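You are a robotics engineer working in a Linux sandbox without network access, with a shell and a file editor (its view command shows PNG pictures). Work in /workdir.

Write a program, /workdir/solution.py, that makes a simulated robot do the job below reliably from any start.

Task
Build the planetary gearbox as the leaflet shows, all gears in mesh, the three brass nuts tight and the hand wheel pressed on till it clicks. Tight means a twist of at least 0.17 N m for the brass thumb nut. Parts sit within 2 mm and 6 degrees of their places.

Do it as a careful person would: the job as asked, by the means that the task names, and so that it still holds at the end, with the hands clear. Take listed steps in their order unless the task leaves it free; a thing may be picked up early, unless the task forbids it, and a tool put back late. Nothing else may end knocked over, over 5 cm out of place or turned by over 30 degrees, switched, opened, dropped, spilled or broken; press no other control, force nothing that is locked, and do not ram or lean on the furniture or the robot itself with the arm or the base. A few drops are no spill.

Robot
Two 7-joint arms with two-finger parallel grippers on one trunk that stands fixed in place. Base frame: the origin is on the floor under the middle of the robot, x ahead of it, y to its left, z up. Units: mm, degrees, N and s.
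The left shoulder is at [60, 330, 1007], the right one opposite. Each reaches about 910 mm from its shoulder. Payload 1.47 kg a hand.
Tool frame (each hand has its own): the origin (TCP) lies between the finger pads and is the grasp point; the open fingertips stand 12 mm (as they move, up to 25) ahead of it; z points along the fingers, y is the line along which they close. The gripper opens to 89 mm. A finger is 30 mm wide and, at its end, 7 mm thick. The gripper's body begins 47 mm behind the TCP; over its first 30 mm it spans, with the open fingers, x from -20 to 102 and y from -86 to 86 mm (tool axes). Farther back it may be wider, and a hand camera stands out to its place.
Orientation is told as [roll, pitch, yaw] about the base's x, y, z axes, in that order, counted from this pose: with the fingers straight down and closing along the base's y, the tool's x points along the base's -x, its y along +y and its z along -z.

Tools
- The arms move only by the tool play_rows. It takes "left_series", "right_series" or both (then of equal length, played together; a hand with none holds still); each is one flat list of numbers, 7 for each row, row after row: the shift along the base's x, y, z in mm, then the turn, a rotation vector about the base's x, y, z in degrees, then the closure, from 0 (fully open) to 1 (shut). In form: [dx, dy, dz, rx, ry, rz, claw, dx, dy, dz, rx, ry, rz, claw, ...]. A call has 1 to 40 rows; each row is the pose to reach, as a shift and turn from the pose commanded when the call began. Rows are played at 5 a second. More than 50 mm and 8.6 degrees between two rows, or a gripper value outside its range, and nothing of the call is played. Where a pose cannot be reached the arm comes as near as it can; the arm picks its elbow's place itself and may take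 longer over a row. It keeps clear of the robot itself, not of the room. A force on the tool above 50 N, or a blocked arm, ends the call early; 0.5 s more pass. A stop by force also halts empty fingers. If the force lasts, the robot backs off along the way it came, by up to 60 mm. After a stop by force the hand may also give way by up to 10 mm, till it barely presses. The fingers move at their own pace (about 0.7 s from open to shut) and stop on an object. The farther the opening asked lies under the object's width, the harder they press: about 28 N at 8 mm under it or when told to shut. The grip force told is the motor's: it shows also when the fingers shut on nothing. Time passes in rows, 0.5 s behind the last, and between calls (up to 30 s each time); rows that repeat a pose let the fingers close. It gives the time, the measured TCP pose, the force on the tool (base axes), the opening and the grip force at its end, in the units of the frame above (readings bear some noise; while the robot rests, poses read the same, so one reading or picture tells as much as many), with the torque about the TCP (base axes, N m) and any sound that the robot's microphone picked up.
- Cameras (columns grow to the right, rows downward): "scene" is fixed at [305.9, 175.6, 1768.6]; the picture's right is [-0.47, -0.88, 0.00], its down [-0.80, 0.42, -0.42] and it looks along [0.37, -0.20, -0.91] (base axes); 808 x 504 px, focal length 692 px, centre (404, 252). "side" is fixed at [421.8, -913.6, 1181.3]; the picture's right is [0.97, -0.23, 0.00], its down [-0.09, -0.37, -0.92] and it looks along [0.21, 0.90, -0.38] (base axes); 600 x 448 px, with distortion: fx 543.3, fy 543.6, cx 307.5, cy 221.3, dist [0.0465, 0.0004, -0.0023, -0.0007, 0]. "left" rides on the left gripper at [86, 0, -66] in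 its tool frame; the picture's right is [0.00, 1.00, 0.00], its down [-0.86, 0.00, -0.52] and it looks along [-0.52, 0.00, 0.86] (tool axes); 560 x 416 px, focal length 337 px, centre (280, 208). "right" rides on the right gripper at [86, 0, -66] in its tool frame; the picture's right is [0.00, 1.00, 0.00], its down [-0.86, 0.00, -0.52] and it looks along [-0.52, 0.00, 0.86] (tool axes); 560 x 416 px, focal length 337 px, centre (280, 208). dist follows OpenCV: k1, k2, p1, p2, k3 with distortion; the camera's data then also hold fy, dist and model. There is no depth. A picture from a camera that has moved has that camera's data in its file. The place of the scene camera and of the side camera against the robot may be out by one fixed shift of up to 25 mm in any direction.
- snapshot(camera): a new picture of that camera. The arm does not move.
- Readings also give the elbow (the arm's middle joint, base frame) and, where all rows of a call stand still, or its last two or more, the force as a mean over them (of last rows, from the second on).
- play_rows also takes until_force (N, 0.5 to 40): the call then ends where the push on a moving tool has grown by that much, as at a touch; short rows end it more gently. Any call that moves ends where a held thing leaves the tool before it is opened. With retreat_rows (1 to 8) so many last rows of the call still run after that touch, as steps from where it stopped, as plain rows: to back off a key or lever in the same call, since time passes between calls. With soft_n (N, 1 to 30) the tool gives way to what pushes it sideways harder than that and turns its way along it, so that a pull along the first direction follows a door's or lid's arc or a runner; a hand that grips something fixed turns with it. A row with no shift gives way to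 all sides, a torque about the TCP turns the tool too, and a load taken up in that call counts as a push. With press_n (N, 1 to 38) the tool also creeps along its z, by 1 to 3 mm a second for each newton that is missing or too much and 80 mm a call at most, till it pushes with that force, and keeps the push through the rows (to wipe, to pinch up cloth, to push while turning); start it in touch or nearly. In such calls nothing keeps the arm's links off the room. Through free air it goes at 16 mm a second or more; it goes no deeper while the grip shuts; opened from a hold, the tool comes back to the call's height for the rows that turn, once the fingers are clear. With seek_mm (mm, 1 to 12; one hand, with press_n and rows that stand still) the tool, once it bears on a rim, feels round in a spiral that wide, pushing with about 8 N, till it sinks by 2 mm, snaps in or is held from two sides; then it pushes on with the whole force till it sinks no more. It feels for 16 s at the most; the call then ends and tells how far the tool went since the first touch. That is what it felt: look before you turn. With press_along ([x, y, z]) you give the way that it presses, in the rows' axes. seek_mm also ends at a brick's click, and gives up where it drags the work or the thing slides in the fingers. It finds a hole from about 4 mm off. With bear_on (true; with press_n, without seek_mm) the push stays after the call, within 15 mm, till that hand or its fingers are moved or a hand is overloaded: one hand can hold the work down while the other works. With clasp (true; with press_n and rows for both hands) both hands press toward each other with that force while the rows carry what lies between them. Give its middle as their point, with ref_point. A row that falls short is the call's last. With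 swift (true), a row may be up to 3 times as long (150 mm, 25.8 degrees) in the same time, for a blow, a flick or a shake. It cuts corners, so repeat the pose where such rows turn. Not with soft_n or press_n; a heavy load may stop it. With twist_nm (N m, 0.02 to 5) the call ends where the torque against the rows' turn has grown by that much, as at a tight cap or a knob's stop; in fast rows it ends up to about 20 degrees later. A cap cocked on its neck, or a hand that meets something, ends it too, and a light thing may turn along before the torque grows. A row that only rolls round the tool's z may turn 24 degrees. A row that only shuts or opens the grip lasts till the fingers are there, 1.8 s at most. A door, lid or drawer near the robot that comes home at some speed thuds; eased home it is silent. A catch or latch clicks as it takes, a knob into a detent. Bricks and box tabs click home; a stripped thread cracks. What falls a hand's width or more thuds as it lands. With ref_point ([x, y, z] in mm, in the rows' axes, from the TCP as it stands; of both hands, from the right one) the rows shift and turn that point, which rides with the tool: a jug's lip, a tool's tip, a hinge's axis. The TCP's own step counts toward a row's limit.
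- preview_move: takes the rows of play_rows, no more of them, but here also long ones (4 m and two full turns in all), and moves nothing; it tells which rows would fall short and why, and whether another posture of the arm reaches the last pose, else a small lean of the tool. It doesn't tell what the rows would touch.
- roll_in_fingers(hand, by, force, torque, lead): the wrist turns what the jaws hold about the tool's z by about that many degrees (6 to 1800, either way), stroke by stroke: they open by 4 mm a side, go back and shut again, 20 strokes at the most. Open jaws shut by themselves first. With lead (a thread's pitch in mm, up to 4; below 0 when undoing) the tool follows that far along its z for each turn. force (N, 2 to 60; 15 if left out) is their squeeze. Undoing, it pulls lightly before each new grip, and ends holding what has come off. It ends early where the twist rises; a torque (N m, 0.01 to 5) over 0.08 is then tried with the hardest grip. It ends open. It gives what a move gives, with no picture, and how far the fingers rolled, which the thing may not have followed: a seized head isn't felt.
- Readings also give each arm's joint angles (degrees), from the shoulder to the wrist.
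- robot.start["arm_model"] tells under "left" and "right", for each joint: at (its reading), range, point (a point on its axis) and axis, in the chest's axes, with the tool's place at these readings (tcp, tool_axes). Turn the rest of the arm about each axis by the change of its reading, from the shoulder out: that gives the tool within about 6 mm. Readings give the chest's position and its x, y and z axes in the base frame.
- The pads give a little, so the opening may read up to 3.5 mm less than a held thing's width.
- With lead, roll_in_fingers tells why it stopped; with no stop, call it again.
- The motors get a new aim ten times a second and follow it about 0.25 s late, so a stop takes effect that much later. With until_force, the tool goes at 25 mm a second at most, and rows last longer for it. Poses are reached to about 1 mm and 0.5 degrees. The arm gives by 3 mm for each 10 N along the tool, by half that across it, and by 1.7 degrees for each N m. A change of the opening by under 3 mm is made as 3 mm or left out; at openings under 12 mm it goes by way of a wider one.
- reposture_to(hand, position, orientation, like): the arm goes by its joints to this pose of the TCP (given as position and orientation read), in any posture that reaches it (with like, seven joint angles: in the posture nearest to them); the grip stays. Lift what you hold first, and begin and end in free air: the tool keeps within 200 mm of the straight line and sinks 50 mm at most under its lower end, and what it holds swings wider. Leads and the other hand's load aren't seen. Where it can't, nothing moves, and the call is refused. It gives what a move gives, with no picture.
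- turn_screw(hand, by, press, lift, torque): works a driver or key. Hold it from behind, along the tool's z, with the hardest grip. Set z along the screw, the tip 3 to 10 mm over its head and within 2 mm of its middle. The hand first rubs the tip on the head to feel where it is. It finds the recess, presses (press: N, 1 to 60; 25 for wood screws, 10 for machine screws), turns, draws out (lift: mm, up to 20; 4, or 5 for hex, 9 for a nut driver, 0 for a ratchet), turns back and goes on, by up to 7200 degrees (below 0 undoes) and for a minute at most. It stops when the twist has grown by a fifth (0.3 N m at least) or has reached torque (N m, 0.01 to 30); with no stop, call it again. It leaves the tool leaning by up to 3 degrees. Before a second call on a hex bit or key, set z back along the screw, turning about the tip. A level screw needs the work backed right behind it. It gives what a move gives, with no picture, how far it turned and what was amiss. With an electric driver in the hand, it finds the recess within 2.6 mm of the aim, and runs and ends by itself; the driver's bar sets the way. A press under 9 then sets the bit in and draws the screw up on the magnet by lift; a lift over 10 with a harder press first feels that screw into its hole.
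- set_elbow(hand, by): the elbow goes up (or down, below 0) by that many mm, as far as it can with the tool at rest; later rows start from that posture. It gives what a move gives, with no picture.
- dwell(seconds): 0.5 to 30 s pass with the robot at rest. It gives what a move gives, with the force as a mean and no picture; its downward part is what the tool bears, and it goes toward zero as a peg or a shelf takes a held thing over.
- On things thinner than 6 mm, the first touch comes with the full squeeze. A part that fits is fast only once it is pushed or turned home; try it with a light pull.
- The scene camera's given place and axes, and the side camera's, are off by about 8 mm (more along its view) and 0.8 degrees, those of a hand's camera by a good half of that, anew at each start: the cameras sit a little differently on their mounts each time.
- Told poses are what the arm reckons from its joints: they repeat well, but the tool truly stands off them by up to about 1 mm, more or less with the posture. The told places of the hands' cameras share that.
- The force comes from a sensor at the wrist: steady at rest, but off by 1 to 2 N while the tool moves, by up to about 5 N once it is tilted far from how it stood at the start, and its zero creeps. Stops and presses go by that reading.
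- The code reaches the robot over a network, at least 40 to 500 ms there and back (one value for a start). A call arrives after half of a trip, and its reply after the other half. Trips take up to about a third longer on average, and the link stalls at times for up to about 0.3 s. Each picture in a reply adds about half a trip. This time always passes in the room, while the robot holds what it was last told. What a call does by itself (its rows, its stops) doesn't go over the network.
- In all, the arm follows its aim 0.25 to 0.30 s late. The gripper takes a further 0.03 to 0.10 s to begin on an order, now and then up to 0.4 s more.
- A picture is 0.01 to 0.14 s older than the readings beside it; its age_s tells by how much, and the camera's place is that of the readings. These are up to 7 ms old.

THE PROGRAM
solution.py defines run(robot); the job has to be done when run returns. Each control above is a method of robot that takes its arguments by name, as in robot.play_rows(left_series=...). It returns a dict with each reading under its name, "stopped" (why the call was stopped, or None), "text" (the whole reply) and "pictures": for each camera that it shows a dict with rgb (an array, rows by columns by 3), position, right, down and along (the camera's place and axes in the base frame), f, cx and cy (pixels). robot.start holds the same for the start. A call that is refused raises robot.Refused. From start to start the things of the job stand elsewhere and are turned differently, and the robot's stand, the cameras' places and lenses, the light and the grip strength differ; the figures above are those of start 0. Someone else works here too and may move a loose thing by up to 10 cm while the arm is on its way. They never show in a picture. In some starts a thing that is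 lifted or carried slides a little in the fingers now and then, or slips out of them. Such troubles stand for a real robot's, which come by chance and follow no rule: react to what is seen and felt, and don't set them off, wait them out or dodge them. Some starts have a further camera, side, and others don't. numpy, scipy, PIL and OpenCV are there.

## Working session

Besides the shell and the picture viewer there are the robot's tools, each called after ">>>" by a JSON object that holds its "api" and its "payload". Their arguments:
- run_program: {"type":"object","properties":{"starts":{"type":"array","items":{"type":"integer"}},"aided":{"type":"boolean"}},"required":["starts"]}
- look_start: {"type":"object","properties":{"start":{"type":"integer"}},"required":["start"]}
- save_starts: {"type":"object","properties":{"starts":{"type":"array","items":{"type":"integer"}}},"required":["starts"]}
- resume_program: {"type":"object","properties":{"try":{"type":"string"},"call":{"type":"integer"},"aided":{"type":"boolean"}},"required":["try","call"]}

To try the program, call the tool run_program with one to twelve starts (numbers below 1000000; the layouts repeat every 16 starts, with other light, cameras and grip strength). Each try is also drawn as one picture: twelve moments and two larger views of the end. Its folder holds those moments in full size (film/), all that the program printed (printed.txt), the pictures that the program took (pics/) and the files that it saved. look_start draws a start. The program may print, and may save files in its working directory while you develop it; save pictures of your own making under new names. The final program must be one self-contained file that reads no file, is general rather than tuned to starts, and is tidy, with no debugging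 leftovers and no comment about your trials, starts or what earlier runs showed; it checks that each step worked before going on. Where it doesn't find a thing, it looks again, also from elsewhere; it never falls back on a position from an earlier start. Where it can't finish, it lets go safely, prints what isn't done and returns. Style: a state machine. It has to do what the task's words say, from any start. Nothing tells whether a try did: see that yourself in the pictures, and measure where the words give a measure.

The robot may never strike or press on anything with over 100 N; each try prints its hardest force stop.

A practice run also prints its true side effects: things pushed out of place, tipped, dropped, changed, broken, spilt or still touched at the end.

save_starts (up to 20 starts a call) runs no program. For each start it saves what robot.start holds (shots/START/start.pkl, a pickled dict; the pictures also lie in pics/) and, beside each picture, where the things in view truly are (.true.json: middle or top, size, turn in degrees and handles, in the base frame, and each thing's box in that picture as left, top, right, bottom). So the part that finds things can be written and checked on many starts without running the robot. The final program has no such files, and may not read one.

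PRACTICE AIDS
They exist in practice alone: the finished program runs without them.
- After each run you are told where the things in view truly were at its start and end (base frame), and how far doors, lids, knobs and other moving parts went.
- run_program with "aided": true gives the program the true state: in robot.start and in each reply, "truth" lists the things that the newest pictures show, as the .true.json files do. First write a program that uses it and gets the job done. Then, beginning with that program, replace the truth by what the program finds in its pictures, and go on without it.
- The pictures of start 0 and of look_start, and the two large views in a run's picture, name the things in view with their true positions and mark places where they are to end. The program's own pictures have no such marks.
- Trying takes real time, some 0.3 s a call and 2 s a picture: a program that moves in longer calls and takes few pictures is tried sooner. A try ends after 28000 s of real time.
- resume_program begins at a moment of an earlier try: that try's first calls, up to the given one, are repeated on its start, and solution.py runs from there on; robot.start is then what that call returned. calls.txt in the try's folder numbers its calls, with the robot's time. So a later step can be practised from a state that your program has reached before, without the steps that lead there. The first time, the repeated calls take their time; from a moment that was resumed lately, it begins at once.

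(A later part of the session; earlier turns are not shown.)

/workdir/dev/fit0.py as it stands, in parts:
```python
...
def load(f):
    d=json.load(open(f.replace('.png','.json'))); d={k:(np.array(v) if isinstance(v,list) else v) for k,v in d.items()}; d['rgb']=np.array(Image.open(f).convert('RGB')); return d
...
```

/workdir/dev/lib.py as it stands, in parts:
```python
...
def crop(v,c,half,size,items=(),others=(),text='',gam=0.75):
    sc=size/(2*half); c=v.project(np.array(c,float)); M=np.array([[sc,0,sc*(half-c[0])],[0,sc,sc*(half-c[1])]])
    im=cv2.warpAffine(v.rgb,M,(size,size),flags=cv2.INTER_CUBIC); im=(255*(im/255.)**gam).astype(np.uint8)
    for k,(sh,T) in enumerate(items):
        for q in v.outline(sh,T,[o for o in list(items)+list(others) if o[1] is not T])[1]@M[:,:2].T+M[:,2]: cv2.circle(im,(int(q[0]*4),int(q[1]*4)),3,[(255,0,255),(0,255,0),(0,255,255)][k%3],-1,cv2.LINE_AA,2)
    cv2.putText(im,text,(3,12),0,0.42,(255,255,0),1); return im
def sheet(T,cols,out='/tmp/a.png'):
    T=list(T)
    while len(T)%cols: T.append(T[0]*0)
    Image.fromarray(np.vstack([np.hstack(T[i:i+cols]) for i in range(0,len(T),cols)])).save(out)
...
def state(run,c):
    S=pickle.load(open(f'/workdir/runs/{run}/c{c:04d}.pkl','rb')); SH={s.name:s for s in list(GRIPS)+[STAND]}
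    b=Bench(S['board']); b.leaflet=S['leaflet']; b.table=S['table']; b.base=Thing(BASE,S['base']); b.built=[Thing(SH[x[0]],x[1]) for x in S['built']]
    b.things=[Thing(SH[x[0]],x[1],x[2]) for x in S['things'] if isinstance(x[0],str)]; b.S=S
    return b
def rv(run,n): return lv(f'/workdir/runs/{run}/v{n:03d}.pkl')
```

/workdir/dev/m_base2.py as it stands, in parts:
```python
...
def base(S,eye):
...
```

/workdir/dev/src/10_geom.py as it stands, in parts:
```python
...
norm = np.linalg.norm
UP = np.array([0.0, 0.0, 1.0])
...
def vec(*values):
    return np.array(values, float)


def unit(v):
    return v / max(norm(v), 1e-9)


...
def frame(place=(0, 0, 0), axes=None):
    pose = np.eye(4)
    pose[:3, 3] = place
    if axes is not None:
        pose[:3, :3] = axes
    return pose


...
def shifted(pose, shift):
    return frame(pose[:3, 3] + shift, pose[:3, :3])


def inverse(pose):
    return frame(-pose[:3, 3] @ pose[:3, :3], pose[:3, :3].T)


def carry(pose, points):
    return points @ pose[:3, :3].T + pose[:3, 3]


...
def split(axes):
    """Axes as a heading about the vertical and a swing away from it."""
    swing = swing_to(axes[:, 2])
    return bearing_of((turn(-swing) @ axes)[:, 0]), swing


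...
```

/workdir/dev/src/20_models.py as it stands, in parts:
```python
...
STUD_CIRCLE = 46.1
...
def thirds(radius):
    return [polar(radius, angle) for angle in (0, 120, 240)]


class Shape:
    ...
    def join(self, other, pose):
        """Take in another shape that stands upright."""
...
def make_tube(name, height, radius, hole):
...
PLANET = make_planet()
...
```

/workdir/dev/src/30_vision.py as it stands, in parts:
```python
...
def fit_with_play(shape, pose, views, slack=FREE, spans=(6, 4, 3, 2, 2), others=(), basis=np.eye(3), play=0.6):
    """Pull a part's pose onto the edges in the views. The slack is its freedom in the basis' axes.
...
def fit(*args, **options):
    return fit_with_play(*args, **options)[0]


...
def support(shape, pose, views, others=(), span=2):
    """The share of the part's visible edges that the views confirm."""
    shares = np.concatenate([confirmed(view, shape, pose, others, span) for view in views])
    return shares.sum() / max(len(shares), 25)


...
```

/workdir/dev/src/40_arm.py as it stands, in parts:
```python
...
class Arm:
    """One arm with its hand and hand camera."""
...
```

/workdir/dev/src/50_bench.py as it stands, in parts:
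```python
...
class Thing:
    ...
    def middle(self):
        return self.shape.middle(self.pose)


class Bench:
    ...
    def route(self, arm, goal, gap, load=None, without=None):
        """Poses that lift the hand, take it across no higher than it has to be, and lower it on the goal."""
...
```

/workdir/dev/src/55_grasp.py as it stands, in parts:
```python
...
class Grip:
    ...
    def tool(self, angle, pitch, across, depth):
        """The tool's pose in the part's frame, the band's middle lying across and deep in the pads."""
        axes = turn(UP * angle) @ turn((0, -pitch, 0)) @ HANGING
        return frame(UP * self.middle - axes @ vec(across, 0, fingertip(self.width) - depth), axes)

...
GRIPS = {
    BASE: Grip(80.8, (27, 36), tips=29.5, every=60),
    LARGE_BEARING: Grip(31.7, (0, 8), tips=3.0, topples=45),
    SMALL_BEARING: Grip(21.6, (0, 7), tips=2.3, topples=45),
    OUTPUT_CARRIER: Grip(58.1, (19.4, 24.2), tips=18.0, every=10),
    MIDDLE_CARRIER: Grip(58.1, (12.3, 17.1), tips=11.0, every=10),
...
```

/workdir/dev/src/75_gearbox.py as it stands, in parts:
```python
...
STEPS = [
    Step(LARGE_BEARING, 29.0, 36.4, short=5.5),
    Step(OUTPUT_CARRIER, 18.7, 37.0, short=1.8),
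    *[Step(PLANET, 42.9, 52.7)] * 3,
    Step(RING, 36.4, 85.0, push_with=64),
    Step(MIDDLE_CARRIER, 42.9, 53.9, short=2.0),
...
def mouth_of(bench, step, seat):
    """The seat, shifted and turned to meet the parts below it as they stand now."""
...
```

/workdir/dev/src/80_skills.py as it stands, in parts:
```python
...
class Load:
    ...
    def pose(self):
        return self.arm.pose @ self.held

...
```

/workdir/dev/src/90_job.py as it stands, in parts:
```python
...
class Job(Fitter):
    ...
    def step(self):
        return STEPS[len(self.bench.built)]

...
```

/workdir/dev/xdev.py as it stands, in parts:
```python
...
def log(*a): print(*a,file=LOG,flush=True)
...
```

```bash
cd /workdir; python3 - <<'E'
import re,glob,numpy as np
for f in sorted(glob.glob('runs/01[6-9]*/log.txt')):
    seq=[];out=[]
    for l in open(f):
        m=re.match(r'\s+(grip|held) (.*?) *\[([-\d\. ]+)\] p([-\d.]+) r',re.sub(r'F\[[^]]*\]','',l))
        if not m: continue
        p=np.array(m.group(3).split(),float)
        if m.group(1)=='grip': seq=[m.group(2)[:14],p,float(m.group(4))]; continue
        if not seq: continue
        d=p-seq[1]; s=seq[1]-np.array([86,0,-66.])-[0,0,5]; s/=np.linalg.norm(s); al=d@s; pe=d[0]*s[2]-d[2]*s[0]; dp=float(m.group(4))-seq[2]
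        if abs(al)>1.5 or abs(pe)>1.1 or abs(dp)>3.5: out.append(f"{seq[0]} {m.group(2)} along{al:.1f} perp{pe:.1f} dp{dp:.1f}")
        seq[1]=p; seq[2]=float(m.group(4))
    print(f,len(out)); print('   '+'\n   '.join(out[:22]))
E
```

```text
runs/016_start0/log.txt 0
   
runs/017_start0/log.txt 2
   planet left g2 v78 along2.3 perp0.9 dp-0.3
   planet left g2 v79 along2.4 perp-0.3 dp0.2
runs/018_start0/log.txt 0
   
runs/019_start0/log.txt 1
   output carrier v46 along1.7 perp1.0 dp-0.3
runs/019_start10/log.txt 0
   
runs/019_start12/log.txt 18
   planet right g v63 along-1.3 perp-3.1 dp2.6
   ring left g81. v166 along-1.7 perp-0.1 dp-0.1
   nut right g24. v247 along1.0 perp-1.3 dp2.9
   spacer left g1 v261 along5.2 perp-1.0 dp4.7
   spacer left g1 v268 along5.5 perp-0.7 dp3.9
   spacer left g1 v270 along2.5 perp0.1 dp2.1
   spacer left g1 v277 along6.6 perp-1.3 dp3.8
   spacer left g1 v286 along5.1 perp-0.6 dp4.0
   spacer left g1 v287 along0.0 perp0.1 dp-5.6
   spacer left g1 v288 along2.1 perp-0.4 dp6.1
   spacer left g1 v295 along7.0 perp-0.8 dp2.0
   spacer left g1 v302 along6.6 perp-1.2 dp4.1
   spacer left g1 v311 along6.0 perp-0.1 dp-1.7
   spacer left g1 v312 along-1.0 perp1.2 dp-1.3
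   spacer left g1 v320 along5.5 perp-0.9 dp2.9
   spacer left g1 v321 along-0.3 perp0.4 dp-4.2
   spacer left g1 v322 along0.5 perp-0.4 dp4.8
   spacer left g1 v323 along-0.5 perp0.5 dp-5.1
runs/019_start13/log.txt 2
   nut right g23. v86 along-1.2 perp-1.3 dp-2.1
   nut right g23. v114 along-0.9 perp1.2 dp-2.3
runs/019_start3/log.txt 9
   large bearing  v30 along2.8 perp0.3 dp1.0
   planet left g2 v62 along0.9 perp-1.6 dp1.0
   planet left g2 v63 along-2.2 perp0.1 dp-1.2
   planet right g v72 along0.5 perp-1.1 dp0.3
   planet left g2 v126 along1.2 perp-1.2 dp-1.1
   planet left g2 v127 along-2.6 perp-2.2 dp0.6
   nut right g23. v183 along-2.7 perp0.7 dp-1.9
   nut right g23. v187 along-2.0 perp-0.5 dp-0.9
   spacer right g v206 along3.4 perp-0.5 dp2.5
```

```bash
cd /workdir; grep -B3 -A6 "held v126" runs/019_start3/log.txt | grep -E "grip|held|lowered" | cut -c1-120; grep -B3 -A6 "held v62" runs/019_start3/log.txt | grep -E "grip|held|lowered" | cut -c1-120; dev/py <<'E'
T=[]
for run,ns in (('019_start3',(125,126,127)),('019_start3',(61,62,63))):
    for n in ns:
        v=rv(run,n); T.append(crop(v,carry(v.tool,vec(0,0,22)),60,260,[],text=f'{n} g{v.gap}',gam=0.6))
sheet(T,6)
E
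```

```text
  grip planet left g24.0 F[ 0.3  0.4 -0.6] [-0.61  0.01 29.17] p4.8 r-0.1 h45.5
  held v126 [-2.31  0.48 29.18] p3.7 r-0.0 h45.2 0.63
  held v127 [-2.11  0.15 25.8 ] p4.3 r-0.0 h45.0 0.61
  held v128 [-2.49  0.54 25.6 ] p4.2 r0.0 h45.0 0.65
  grip planet left g24.0 F[ 0.1 -0.6 -0.1] [ 0.54  0.01 29.12] p0.0 r-0.1 h75.4
  held v61 [ 0.47  0.65 29.23] p-0.8 r-0.1 h75.5 0.66
  held v62 [-1.35  0.54 28.77] p0.2 r-0.1 h75.4 0.57
  held v63 [ 0.29  0.73 27.25] p-1.0 r-0.1 h75.3 0.64
  held v64 [ 0.49  0.7  27.23] p-0.8 r-0.1 h75.4 0.63
```

View /tmp/a.png

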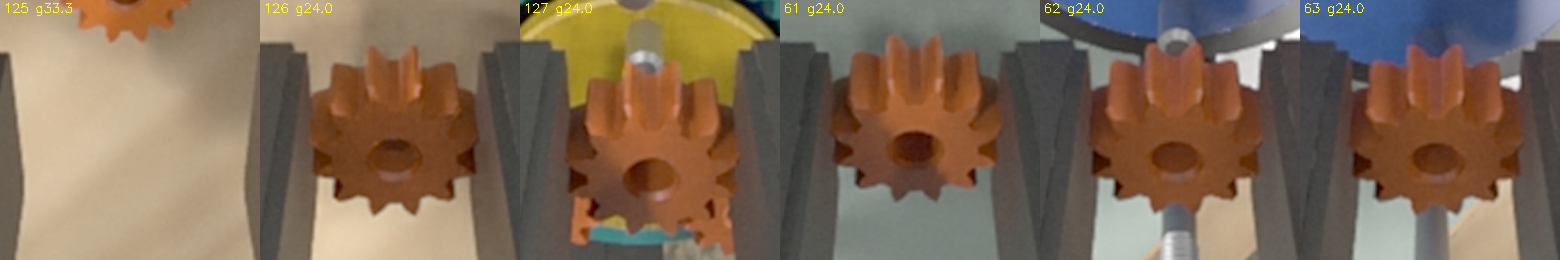

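```bash
cd /workdir; cat >> dev/lib.py <<'E'
import re
def loads(run):
    """(shape, held at grip, [view numbers]) from a log"""
    SH={s.name:s for s in GRIPS}; out=[]
    for l in open(f'/workdir/runs/{run}/log.txt'):
        m=re.match(r'\s+grip (.*?) (left|right) g\S+ F\[[^]]*\] \[([-\d\. ]+)\] p([-\d.]+) r([-\d.]+) h([-\d.]+)',l)
        if m:
            p,r,h=map(float,m.groups()[3:]); z=unit(vec(np.tan(np.radians(p)),np.tan(np.radians(r)),-1)); x=vec(np.cos(np.radians(h)),-np.sin(np.radians(h)),0); x=unit(x-z*(x@z))
            out.append((SH[m.group(1)],frame(np.array(m.group(3).split(),float),np.c_[x,np.cross(z,x),z]),[]))
        m=re.match(r'\s+held v(\d+)',l)
        if m and out: out[-1][2].append(int(m.group(1)))
    return out
E
dev/py <<'E'
for run in ('019_start3','019_start12'):
  for sh,H,ns in loads(run)[:30]:
    if len(ns)<2: continue
    o=[]; H0=H
    for n in ns:
        v=rv(run,n); ax=v.tool[:3,:3]; eye=carry(inverse(v.tool),v.eye); s=unit(sh.middle(H0)-eye)
        best=max((fit(sh,v.tool@shifted(H0,s*a+np.cross(s,(0,1,0))*p),[v],vec(6,1,6,.3,5,5),(6,4,3,2,2,2),basis=ax) for a in (-3,0,3) for p in (-1.5,1.5)),key=lambda P:support(sh,P,[v]))
        d=sh.middle(inverse(v.tool)@best)-sh.middle(H0); o.append(f"{d@s:5.1f}/{d@np.cross(s,(0,1,0)):4.1f}")
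    print(f'{sh.name[:8]:9}',' '.join(o))
E
```

```text
large be    2.9/-0.3   2.2/-0.3   2.3/-0.3   2.4/-0.3
output c    0.5/ 0.1  -0.0/ 0.2  -0.1/ 0.1  -0.2/ 0.3
planet      1.9/ 0.2   1.5/-0.1   1.5/ 0.1
planet      0.9/ 0.1  -1.0/ 1.4  -1.4/ 1.6  -1.2/ 1.5
planet      1.2/ 0.2  -1.7/ 1.2  -1.5/ 1.2  -1.0/ 1.4
ring       -0.1/-0.0  -0.4/ 0.0  -0.0/-0.0
middle c    0.5/-0.4   0.3/-0.5   0.3/-0.3
planet      1.2/-0.3   2.2/-0.1   1.5/ 0.0   1.2/-0.0
planet      1.2/-0.1   0.3/-0.6   0.3/-0.6
planet      1.5/ 1.2  -6.4/ 2.5  -6.2/ 1.4
ring       -0.6/-0.3  -0.7/-0.1  -0.9/-0.4  -0.7/ 0.0
input su    0.3/ 0.2  -0.8/-0.2 -10.8/-0.1  -0.6/ 0.3
cover       0.1/-0.8  -1.3/-0.5  -0.7/-0.7  -0.9/-0.8
small be    0.7/ 0.4   0.2/ 0.2  -0.4/-0.2   0.1/ 0.2
nut        -0.4/ 0.2  -1.3/ 0.4  -0.1/ 0.3
nut        -2.2/ 0.6  -1.9/ 0.8  -1.8/ 0.5
nut        -0.6/ 0.1   0.5/ 0.2   0.8/ 0.6   0.6/ 0.6
spacer      4.1/ 0.4   3.5/ 0.1   2.7/ 0.7   3.0/ 0.4
hand whe    1.5/ 0.0   1.2/-0.4   0.5/-0.0   1.2/-0.2
large be    0.6/ 0.6   1.0/ 0.5   1.3/ 0.5   0.2/ 0.4
output c   -1.8/ 0.3  -2.2/ 0.3  -2.3/ 0.5
planet      2.3/ 0.2  -1.4/-0.3  -3.0/-0.3  -3.2/-0.3
planet      2.3/ 0.0  -2.8/ 2.8  -2.4/ 2.6  -2.3/ 2.7
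planet      2.0/-0.1  -1.5/ 0.1  -0.9/ 0.4
ring       -0.5/ 0.1  -1.0/-0.3  -0.6/-0.3
middle c    0.3/ 0.4  -0.3/ 0.6  -1.0/ 0.5
planet      1.7/-0.0   0.1/-0.6  -1.3/-0.3  -1.2/-0.3
planet      1.9/ 0.3   0.9/ 0.1  -0.2/ 0.0
planet      1.6/-0.1   0.1/ 0.2  -0.4/ 0.3
ring        0.2/ 0.1  -0.2/-0.2  -0.2/ 0.1
input su   -1.3/ 0.1  -0.4/ 0.0  -1.5/ 0.0
cover      -0.5/ 0.6  -0.1/ 0.5   0.1/ 0.4
small be    0.2/ 0.1   0.6/ 0.4   0.3/ 0.0   0.6/ 0.5
nut        -0.8/ 0.5  -0.6/ 1.1  -1.4/ 0.7
nut        -0.8/-0.1   0.0/ 0.6  -0.8/ 0.7
nut        -0.1/ 0.1   0.7/ 0.9
nut        -0.9/-0.1  -0.9/ 0.9  -1.2/ 1.0
spacer      5.2/ 0.7   4.2/ 0.6
spacer      7.1/ 0.4   5.6/ 0.8   6.3/ 0.5   6.1/ 0.3
spacer      6.7/ 1.1   5.7/ 1.1   5.9/ 1.1   5.8/ 1.2
spacer      5.7/ 0.5   7.3/ 0.6   6.4/ 0.6  -1.9/ 1.1
spacer      5.8/ 0.6   5.3/ 0.7
spacer      6.8/ 0.9   7.2/ 0.7   7.1/ 0.7   6.2/ 0.9
spacer      6.7/ 0.2   8.2/-1.0   7.8/ 0.1   7.9/ 0.1
spacer      6.3/ 0.7   5.0/ 0.5   6.0/ 0.6   5.9/ 0.4
```

```bash
cd /workdir; cat >> dev/lib.py <<'E'
class FakeRobot:
    start=pickle.load(open('/workdir/shots/0/start.pkl','rb'))
def arms_of(b):
    A=[Arm(FakeRobot,s) for s in ('left','right')]
    for a,x in zip(A,b.S['arms']): a.mount,a.camera,a.aim,a.opening,a.shoulder,a.trim=x
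    return A
E
dev/py <<'E'
for run,c in (('019_start3',393),('019_start3',178),('019_start3',210),('019_start12',190),('019_start3',150),('019_start3',363)):
    b=state(run,c); A=arms_of(b); k,name,held=b.S['load']; arm=A[k]; step=STEPS[len(b.built)]; seat=b.S['plan'][3]
    goal=b.base.pose@shifted(mouth_of(b,step,seat),UP*(step.entry-step.height+8))@inverse(held)
    pts=carry(held,PLANET.skin); box=np.array([pts.min(0),pts.max(0)])
    R=[arm.aim]+b.route(arm,goal,24,box); P=np.array([carry(inverse(b.base.pose),(r@held)[:3,3]) for r in R])
    res=[]
    for tau in (0.01,0.1,0.2):
        t=np.arange(0,len(P)*0.2+1,0.01); X=np.array([np.interp(t,np.arange(len(P))*0.2,P[:,i]) for i in range(3)]).T; y=X[0].copy(); m=99
        for x in X:
            y+=(x-y)*min(1,0.01/tau)
            for s in thirds(STUD_CIRCLE): m=min(m,max(norm((y-s)[:2])-15.4,y[2]-85))
        res.append(round(m,1))
    print(run,c,res,P[-4:].round(0).tolist())
E
```

```text
019_start3 393 [np.float64(9.0), np.float64(8.4), np.float64(7.2)] [[36.0, 37.0, 98.0], [29.0, 17.0, 104.0], [22.0, -3.0, 109.0], [22.0, -3.0, 79.0]]
019_start3 178 [np.float64(8.9), np.float64(8.1), np.float64(6.3)] [[-1.0, 35.0, 96.0], [-12.0, 19.0, 101.0], [-12.0, 19.0, 81.0], [-12.0, 19.0, 61.0]]
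019_start3 210 [np.float64(8.5), np.float64(7.8), np.float64(5.4)] [[39.0, -12.0, 106.0], [22.0, 0.0, 111.0], [22.0, 0.0, 86.0], [22.0, 0.0, 61.0]]
019_start12 190 [np.float64(9.4), np.float64(9.4), np.float64(8.9)] [[11.0, 7.0, 114.0], [21.0, -2.0, 109.0], [21.0, -2.0, 85.0], [21.0, -2.0, 61.0]]
019_start3 150 [np.float64(9.4), np.float64(9.4), np.float64(9.4)] [[-11.0, 0.0, 113.0], [-10.0, -19.0, 111.0], [-10.0, -19.0, 86.0], [-10.0, -19.0, 61.0]]
019_start3 363 [np.float64(8.2), np.float64(8.2), np.float64(8.2)] [[-19.0, 21.0, 109.0], [-15.0, 1.0, 114.0], [-11.0, -20.0, 109.0], [-11.0, -20.0, 79.0]]
```

```bash
cd /workdir; for v in 53 64 74 108 117 128; do grep -A3 "held v$v " runs/019_start3/log.txt | grep -E "held|lowered|stop" | cut -c1-100 | tr '\n' '|'; echo; done; dev/py <<'E'
T=[]
for run,ns in (('019_start3',(61,62)),('019_start3',(126,127))):
    for n in ns:
        v=rv(run,n); im=crop(v,carry(v.tool,vec(0,0,22)),48,390,[],text=f'{n} g{v.gap}',gam=0.5)
        for k in range(0,390,39): im[k,::4]=(0,255,255); im[::4,k]=(0,255,255)
        T.append(im)
sheet(T,4)
E
```

```text
  held v53 [ 0.53  0.07 29.06] p-0.9 r0.3 h-15.3 0.67|  held v54 [ 0.3   0.12 29.02] p-0.9 r0.3 h-15.4 0.68|
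  held v64 [ 0.49  0.7  27.23] p-0.8 r-0.1 h75.4 0.63|  lowered -0.6 lat [0.3 0.3] mouth [-0.7 -0.2] 0.0 F [-0.9 -0.3  1.9]|
  held v74 [-13.38  -0.28  28.52] p14.8 r-0.0 h15.8 0.68|  lowered -1.6 lat [-0.1 -0.1] mouth [0.6 0. ] 0.0 F [0.3 0.2 0. ]|
  held v108 [ 0.91  0.58 28.55] p-1.3 r0.2 h45.3 0.55|  held v109 [ 0.59  0.53 28.54] p-1.1 r0.2 h45.1 0.56|
  held v117 [ 0.48  0.34 28.63] p-0.2 r0.1 h14.9 0.63|  held v118 [ 1.21  0.33 28.58] p-0.3 r0.1 h14.9 0.66|
  held v128 [-2.49  0.54 25.6 ] p4.2 r0.0 h45.0 0.65|  lowered 1.0 lat [-0.5 -0.3] mouth [ 0.1 -2.5] 0.0 F [ 0.6 -0.6  1.9]|
```

View /tmp/a.png

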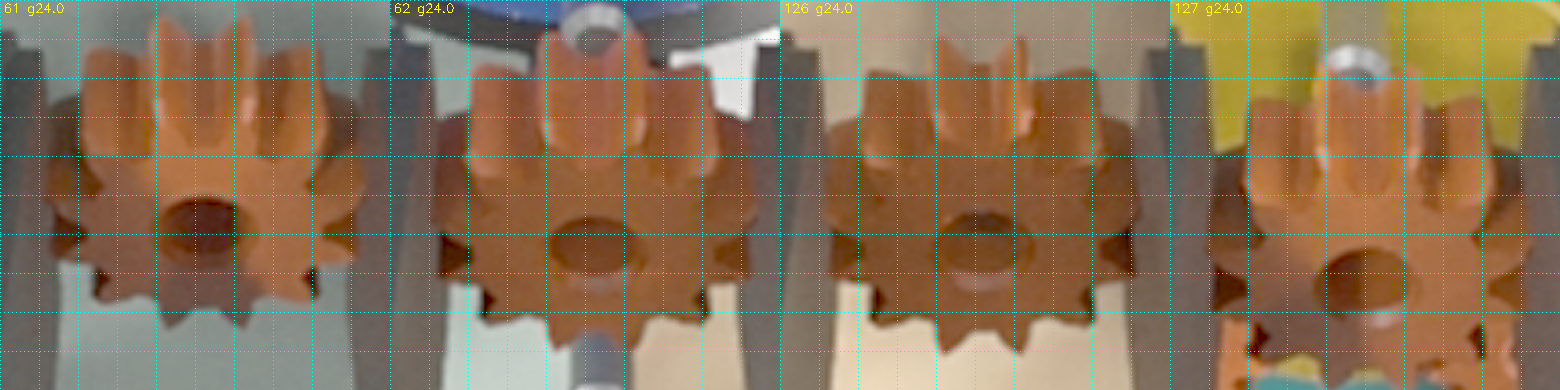

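```bash
cd /workdir; dev/py <<'E'
import itertools
cases=[('019_start3',644,(203,204)),('019_start12',811,(258,259)),('019_start12',836,(265,266))]
D=[]
for run,c,ns in cases:
    b=state(run,c); D.append((b.things[b.S['plan'][1]].pose,[rv(run,n) for n in ns]))
R=[]
for r,hole,h in itertools.product((6.9,7.1,7.3,7.5),(3.9,4.1,4.3,4.6),(9,9.5,10,10.5)):
    sh=make_tube('s',h,r,hole); s=[]
    for P,V in D:
        _,seen=fit_with_play(sh,P,V,vec(3,3,.001,.001,.001,.001),(3,2,2)); s.append(np.mean([support(sh,p,[v],(),1.2) for p,v in zip(seen,V)]))
    R.append((np.mean(s),r,hole,h,np.round(s,2)))
for x in sorted(R,key=lambda x:-x[0])[:8]: print(x)
E
```

```text
(np.float64(0.644456820408125), 7.3, 4.1, 9, array([0.7 , 0.62, 0.62]))
(np.float64(0.633336244669639), 7.3, 3.9, 9, array([0.62, 0.63, 0.65]))
(np.float64(0.6035004840898882), 7.3, 4.1, 9.5, array([0.71, 0.55, 0.55]))
(np.float64(0.6013507959225388), 7.3, 4.3, 9, array([0.67, 0.58, 0.55]))
(np.float64(0.5991851493263248), 7.5, 3.9, 9, array([0.69, 0.54, 0.57]))
(np.float64(0.5954154433037989), 7.5, 4.1, 9, array([0.75, 0.52, 0.51]))
(np.float64(0.594328851556495), 7.3, 3.9, 9.5, array([0.65, 0.55, 0.58]))
(np.float64(0.5619689891489928), 7.3, 3.9, 10, array([0.6 , 0.53, 0.56]))
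```

```bash
cd /workdir/dev; wc -l src/*.py; cat src/80_skills.py
```

```text
   105 src/10_geom.py
   312 src/20_models.py
   201 src/30_vision.py
   167 src/40_arm.py
   182 src/50_bench.py
   179 src/55_grasp.py
   441 src/60_finding.py
   190 src/70_setup.py
   137 src/75_gearbox.py
   332 src/80_skills.py
   201 src/90_job.py
  2447 total
# ---------------------------------------------------------------- handling the parts

HOVER = 5.0
IN_HAND = vec(3, 0.3, 0.4, 0.3, 5, 5)
SLIDING = vec(3, 0.3, 3, 0.3, 8, 8)
PROBES = np.array([(0, 0), (0.9, 0), (-0.9, 0), (0, 0.8), (0, -0.8), (1.8, 0), (-1.8, 0), (0, 0)])
THREAD_PITCH = 1.0
TIGHTENING_TORQUE = 0.26


class Load:
    """A part in a hand, with its pose in the tool frame."""

    def __init__(self, arm, shape, held):
        self.arm = arm
        self.shape = shape
        self.held = self.gripped = held
        self.origin = arm.pose

    @property
    def pose(self):
        return self.arm.pose @ self.held

    @property
    def box(self):
        points = carry(self.held, self.shape.skin)
        return np.array([points.min(0), points.max(0)])

    @property
    def is_there(self):
        return abs(self.arm.gap - GRIPS[self.shape].width) < 3.5

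    def sight(self, view):
        """Measure the part's pose in the hand. One view tells its depth poorly, so that is kept unless it has slid."""
        shape, axes, start = self.shape, view.tool[:3, :3], view.tool @ self.gripped

        def rated(pose, slack):
            pose = fit(shape, pose, [view], slack, (6, 4, 3, 2, 2), basis=axes)
            return support(shape, pose, [view]), pose

        share, pose = rated(start, IN_HAND)
        random, best = np.random.default_rng(0), (share + 0.07, None)
        for attempt in range(40):
            shake = random.normal(size=6) * SLIDING * (1, 0, 1, 0, 1, 1) * min(attempt / 8, 1.6)
            best = max(best, rated(nudged(start, shape.middle(start), axes, shake), SLIDING), key=lambda item: item[0])
            if best[0] > 0.7 - 0.008 * attempt:
                break
        if best[1] is not None:
            share, pose = best
            self.gripped = inverse(view.tool) @ pose
        if share < 0.33:
            raise Trouble(f"the {shape.name} does not show in the hand as it should")
        self.held = inverse(view.tool) @ pose


class Fitter(Worker):
    """Takes parts, sets them down, and fits them to the gearbox."""

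    def __init__(self, robot):
        super().__init__(robot)
        self.load = None

    def take(self, plan):
        """Grip a thing as planned, after a last look that it still lies there, and lift it."""
        bench, arm, thing = self.bench, plan.arm, plan.thing
        shape, grip, held = thing.shape, GRIPS[thing.shape], inverse(plan.tool) @ thing.pose
        self.travel(arm, backed_off(plan.tool, APPROACH), grip.opening)
        match = Match(shape, thing.pose, [self.look(arm)], bench.blockers(thing.middle, thing),
                      vec(3, 3, 0.001, 0.001, 0.001, 4), (6, 4, 3, 2, 2))
        if not match.likely:
            raise Trouble(f"the {shape.name} is no longer where it was")
        tool = match.pose @ inverse(held)
        if not arm.move(tool, stride=4, until_force=8):
            raise Trouble(f"the hand met something on its way to the {shape.name}")
        self.grip(arm, shape, inverse(arm.pose) @ match.pose)
        if thing is not bench.base:
            bench.things.remove(thing)
        if shape is OUTPUT_CARRIER and not bench.loose(STAND):
            bench.add(STAND, level_pose(match.pose))
        arm.shift(UP * (28 if shape is OUTPUT_CARRIER else 14), stride=4)
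        self.check_load()
        self.load.sight(arm.look())

    def grip(self, arm, shape, held):
        arm.set_fingers(GRIPS[shape].width - 10)
        self.load = Load(arm, shape, shifted(held, vec(0, -shape.middle(held)[1], 0)))
        self.check_load()

    def check_load(self):
        if not self.load.is_there:
            raise Trouble(f"the {self.load.shape.name} is not in the hand")

    def bring(self, goal):
        load = self.load
        self.travel(load.arm, goal, load=load.box, without=self.bench.base if load.shape is BASE else None)
        self.check_load()

    def let_go(self):
        """Open the fingers and draw them off the part."""
        arm, shape = self.load.arm, self.load.shape
        arm.set_fingers(GRIPS[shape].opening)
        self.load = None
        arm.move(backed_off(arm.aim, APPROACH), stride=8)

    def set_down(self, rest):
        """Lower the load until it rests on the bench, let go, and note where it lies."""
        bench, arm, shape = self.bench, self.load.arm, self.load.shape
        self.bring(shifted(rest, UP * 12))
        arm.move(shifted(rest, -UP * 3), stride=1.5, until_force=3)
        pose = self.load.pose
        if tilt_of(pose) < GRIPS[shape].topples + 6:
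            pose = frame(shape.middle(pose), join(heading_of(pose)))
            pose[2, 3] = bench.floor(pose[:3, 3])
        if shape is BASE:
            bench.base.pose = pose
        else:
            bench.add(shape, pose)
        self.let_go()

    def free_hands(self):
        """Set down what is held, and take the hands up."""
        load = self.load
        if load and load.is_there:
            load.arm.shift(UP * 10, stride=2)
            thing, rest = Thing(load.shape, load.pose), None
            if load.shape is not BASE:
                tilts = range(0, GRIPS[load.shape].topples + 1, 5)
                rest = best_rest(self.bench, load.arm, load.shape, tilts, spots_for(self.bench, load.arm, thing), load.held)
            self.set_down(rest[1]["rest"] if rest else load.origin)
        self.load = None
        for arm in self.arms:
            arm.aim = arm.pose
            arm.move(arm.within_reach(shifted(arm.aim, UP * max(0, self.bench.level + 110 - arm.aim[2, 3]))), stride=10)

    def sight_gearbox(self, views, others=()):
        """Correct the base's pose by views of all that is built."""
        bench, shape = self.bench, gearbox_shape(self.bench)
        best = (0, bench.base.pose)
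        for shift in [0 * UP] + [polar(r, angle) for r in (4, 8, 13) for angle in range(0, 360, 240 // r)]:
            pose = fit(shape, shifted(bench.base.pose, shift), views, vec(4, 4, 2, 0.001, 0.001, 3),
                       (6, 4, 3, 2, 2), others)
            best = max(best, (support(shape, pose, views, others), pose), key=lambda item: item[0])
            if best[0] > 0.55:
                break
        if best[0] < 0.4:
            raise Trouble("the gearbox does not show as it should")
        bench.base.pose = level_pose(best[1])

    def trim_arm(self, arm):
        """Make the heights that an arm tells at the gearbox agree with those of the bench."""
        bench = self.bench
        self.sight_gearbox(self.close_views(arm, carry(bench.base.pose, UP * HOUSING_TOP), 180))
        shift = UP * (bench.level - bench.base.pose[2, 3])
        arm.correct(shift)
        bench.base.pose = shifted(bench.base.pose, shift)

    def line_up(self, mouth, over):
        """Bring the load just over a pose on the base, by what the hand's camera sees of both."""
        load, arm, bench = self.load, self.load.arm, self.bench
        for attempt in range(3):
            view = arm.look()
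            load.sight(view)
            self.sight_gearbox([view], [(load.shape, load.pose)])
            miss = inverse(bench.base.pose @ mouth) @ load.pose
            if attempt and norm(miss[:2, 3]) < 0.2 + 0.25 * attempt and norm(rotvec_of(miss[:3, :3])) < 1.5:
                break
            arm.settle(self.tool_for(shifted(mouth, UP * over)))

    def tool_for(self, pose):
        """The tool's pose that has the load in a pose on the base."""
        return self.bench.base.pose @ pose @ inverse(self.load.held)

    def lower(self, step, mouth, seat):
        """Lower the load gently into the mouth and on toward its seat. Gives by how much it stays above that."""
        arm = self.load.arm
        depth = step.entry - step.height
        lag = (arm.aim - arm.pose)[:3, 3] * FLAT
        entered = shifted(self.tool_for(mouth), lag + UP * max(depth - 4, step.short - 0.5))
        home = shifted(self.tool_for(seat), lag + UP * (step.short - 1))
        arm.follow(arm.path(arm.aim, entered, 0.8) + arm.path(entered, home, 1.0, 1.5),
                   until_force=8 if step.shape.radius > STUD_CIRCLE else 4)
        self.check_load()
        return self.load.pose[2, 3] - (self.bench.base.pose @ seat)[2, 3]

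    def insert(self, step, seat):
        """Put the load on its seat and let go. Where it lands on a rim or a tooth, try again a little aside."""
        arm, depth = self.load.arm, step.entry - step.height
        mouth = mouth_of(self.bench, step, seat)
        self.bring(self.tool_for(shifted(mouth, UP * (depth + HOVER + 3))))
        self.line_up(mouth, depth + HOVER)
        sideways = inverse(self.bench.base.pose)[:3, :3] @ arm.pose[:3, :2]
        twists = (0, 7, -7, 14, 0, 7, -7, 0) if step.shape in (MIDDLE_CARRIER, SUN) else (0,) * 8
        for attempt, (aside, twist) in enumerate(zip(PROBES, twists)):
            probe = shifted(mouth, sideways @ aside * FLAT) @ spin(twist)
            if attempt:
                arm.settle(self.tool_for(shifted(probe, UP * min(above + 4, depth + 3))))
            above = self.lower(step, probe, seat)
            if above < max(step.short + 1.5, min(depth - 3.5, 6)):
                self.let_go()
                return
            if step.shape is RING and above < 20:
                break
            arm.shift(UP * 4, stride=2)
        arm.shift(UP * (depth + HOVER - above), stride=2)
        raise Trouble(f"the {step.shape.name} does not go in")

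    def view_from_above(self, arm, others=()):
        """A close view straight down the gearbox's axis, which shows best where the parts with play stand."""
        bench = self.bench
        target = bench.base.pose[:3, 3] * FLAT + UP * bench.top
        cloud = bench.cloud(target, 200)
        poses = [self.overhead(arm, target, distance) for distance in range(165, 260, 15)]
        view = self.look_from(arm, next((pose for pose in poses if bench.clearance(pose, WIDEST, cloud) > 12), poses[-1]))
        self.sight_gearbox([view], others)
        return view

    def sight_floating(self, view):
        """Measure anew how the parts with play stand."""
        bench = self.bench
        for part in floating(bench):
            others = [(thing.shape, thing.pose) for thing, other in zip(bench.gearbox(), [None] + bench.built)
                      if other is not part]
            start = bench.base.pose @ part.pose
            poses = [fit(part.shape, start @ spin(angle), [view], vec(1.5, 1.5, 0.001, 0.001, 0.001, 10),
                         (6, 4, 3, 2, 2), others) for angle in (0, -10, 10)]
            pose = max(poses, key=lambda pose: support(part.shape, pose, [view], others))
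            part.pose = level_pose(inverse(bench.base.pose) @ pose)

    def sight_seated(self, arm, step, seat):
        """Look from the side and from above at a part just put in. Gives its best match, and the last view."""
        bench, shape = self.bench, step.shape
        part = Thing(shape, bench.base.pose @ seat)
        bench.things.append(part)
        try:
            top = carry(part.pose, UP * shape.height)
            views = [self.look_from(arm, min(bench.viewpoints(arm, top, 175), key=lambda pose: (
                angle_between(pose[:3, 2], -UP) + 0.2 * angle_between(pose[:3, 0], arm.aim[:3, 0]))))]
            views.append(self.view_from_above(arm, [(shape, part.pose)]))
        finally:
            bench.things.remove(part)
        others = [(thing.shape, thing.pose) for thing in bench.gearbox()]
        matches = [Match(shape, bench.base.pose @ shifted(seat, UP * rise), views, others,
                         vec(1, 1, 2, 3, 3, 10), (5, 4, 3, 2, 2))
                   for rise in np.arange(0, step.entry - step.height + 2, 2.5)]
        return max(matches, key=lambda match: match.support), views[-1]

    def hover_at(self, arm, tools, opening, over):
        """Bring the empty hand just over the easiest of some tool poses on the base. Gives that pose."""
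        bench = self.bench
        cloud = bench.cloud(bench.base.middle, 200)
        rated = [(swivel_of(arm, bench.base.pose @ tool) / 50
                  - min(bench.clearance(shifted(bench.base.pose @ tool, UP * 4), opening, cloud), 3), tool)
                 for tool in tools if arm.reaches(shifted(bench.base.pose @ tool, UP * over))]
        if not rated:
            raise Trouble(f"the {arm.side} hand does not reach that far")
        tool = min(rated, key=lambda item: item[0])[1]
        self.travel(arm, shifted(bench.base.pose @ tool, UP * over), opening)
        self.sight_gearbox([arm.look()])
        arm.settle(shifted(bench.base.pose @ tool, UP * over))
        return bench.base.pose @ tool

    def true_up(self, planet):
        """Pinch a planet where it should stand: the pads draw it round the axis and square its teeth."""
        grip, station = GRIPS[PLANET], bearing_of(planet.pose[:3, 3])
        station -= wrap(station, 120)
        seat = turned_seats(PLANET, polar(PIN_CIRCLE, station, planet.pose[2, 3]))[0]
        tools = [seat @ grip.tool(station - TOOTH_PITCH / 2 + angle, 0, 0, grip.depth - 1) for angle in (0, 180)]
        arm = self.nearest_arm(carry(self.bench.base.pose, seat[:3, 3]))
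        tool = self.hover_at(arm, tools, grip.opening, 14)
        if arm.shift(UP * (tool - arm.pose)[2, 3], stride=2, until_force=4):
            arm.set_fingers(grip.width - 3)
            arm.set_fingers(grip.opening)
        arm.shift(UP * APPROACH, stride=8)
        self.sight_floating(self.view_from_above(arm))

    def push(self, step, seat, rise):
        """Push a part toward its seat with the fingertips. Gives by how much it stays above it."""
        top = GRIPS[step.shape].band[1] + fingertip(step.push_with)
        tools = [frame(carry(seat, UP * top), tool_axes(heading)) for heading in range(0, 360, 15)]
        arm = self.nearest_arm(carry(self.bench.base.pose, seat[:3, 3]))
        tool = self.hover_at(arm, tools, step.push_with, rise + 8)
        arm.shift(-UP * (rise + 14), stride=1, until_force=10)
        above = arm.pose[2, 3] - tool[2, 3]
        arm.shift(UP * APPROACH, stride=8)
        return above

    def start_nut(self, step, seat):
        """Set the held nut on its stud and give it its first half turn."""
        arm = self.load.arm
        self.bring(self.tool_for(shifted(seat, UP * (HOVER + 5))))
        self.line_up(seat, HOVER + 2)
        arm.shift(-UP * (HOVER + 7), stride=0.6, until_force=3)
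        self.check_load()
        axis = frame(self.load.pose[:3, 3])
        angle = wrap(bearing_of(arm.pose[:3, 0]) - arm.azimuth(axis[:3, 3])) + 110
        turns = [axis @ spin(-k) @ inverse(axis) @ arm.aim for k in np.arange(8, angle, 8)]
        arm.play(turns, press_n=4)
        arm.unload()
        self.let_go()

    def tighten(self, nut):
        """Run a nut down its stud and twist it tight. Tells whether it came tight."""
        grip = GRIPS[NUT]
        arm = self.nearest_arm(carry(self.bench.base.pose, nut.pose[:3, 3]))
        tools = [nut.pose @ grip.tool(angle, 0, 0, grip.depth) for angle in grip.angles]
        tool = self.hover_at(arm, tools, grip.opening, 12)
        arm.shift(UP * (tool - arm.pose)[2, 3], stride=2, until_force=4)
        for _ in range(4):
            reply = arm.took(self.robot.roll_in_fingers(hand=arm.side, by=1800, torque=TIGHTENING_TORQUE,
                                                        lead=THREAD_PITCH))
            arm.opening = arm.gap
            if reply["stopped"]:
                break
        arm.shift(UP * APPROACH, stride=8)
        return bool(reply["stopped"])

    def press_wheel(self, wheel):
        """Press the wheel down its shaft with shut fingers. Tells whether it clicked."""
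        arm = self.nearest_arm(self.bench.base.middle)
        tools = [frame(carry(wheel.pose, UP * (WHEEL.height + FINGERS_SHUT)), tool_axes(heading))
                 for heading in range(0, 360, 15)]
        self.hover_at(arm, tools, 0, 12)
        arm.shift(-UP * 22, stride=1, until_force=4)
        way = unit(-UP - 0.15 * unit((arm.pose[:3, 3] - arm.shoulder) * FLAT))
        clicked = False
        for force in (15, 27, 38):
            arm.play([arm.aim] * 8, press_n=force, press_along=way.tolist())
            clicked = "click" in arm.reply["text"]
            if clicked:
                break
        arm.shift(UP * 60, stride=8)
        return clicked
```

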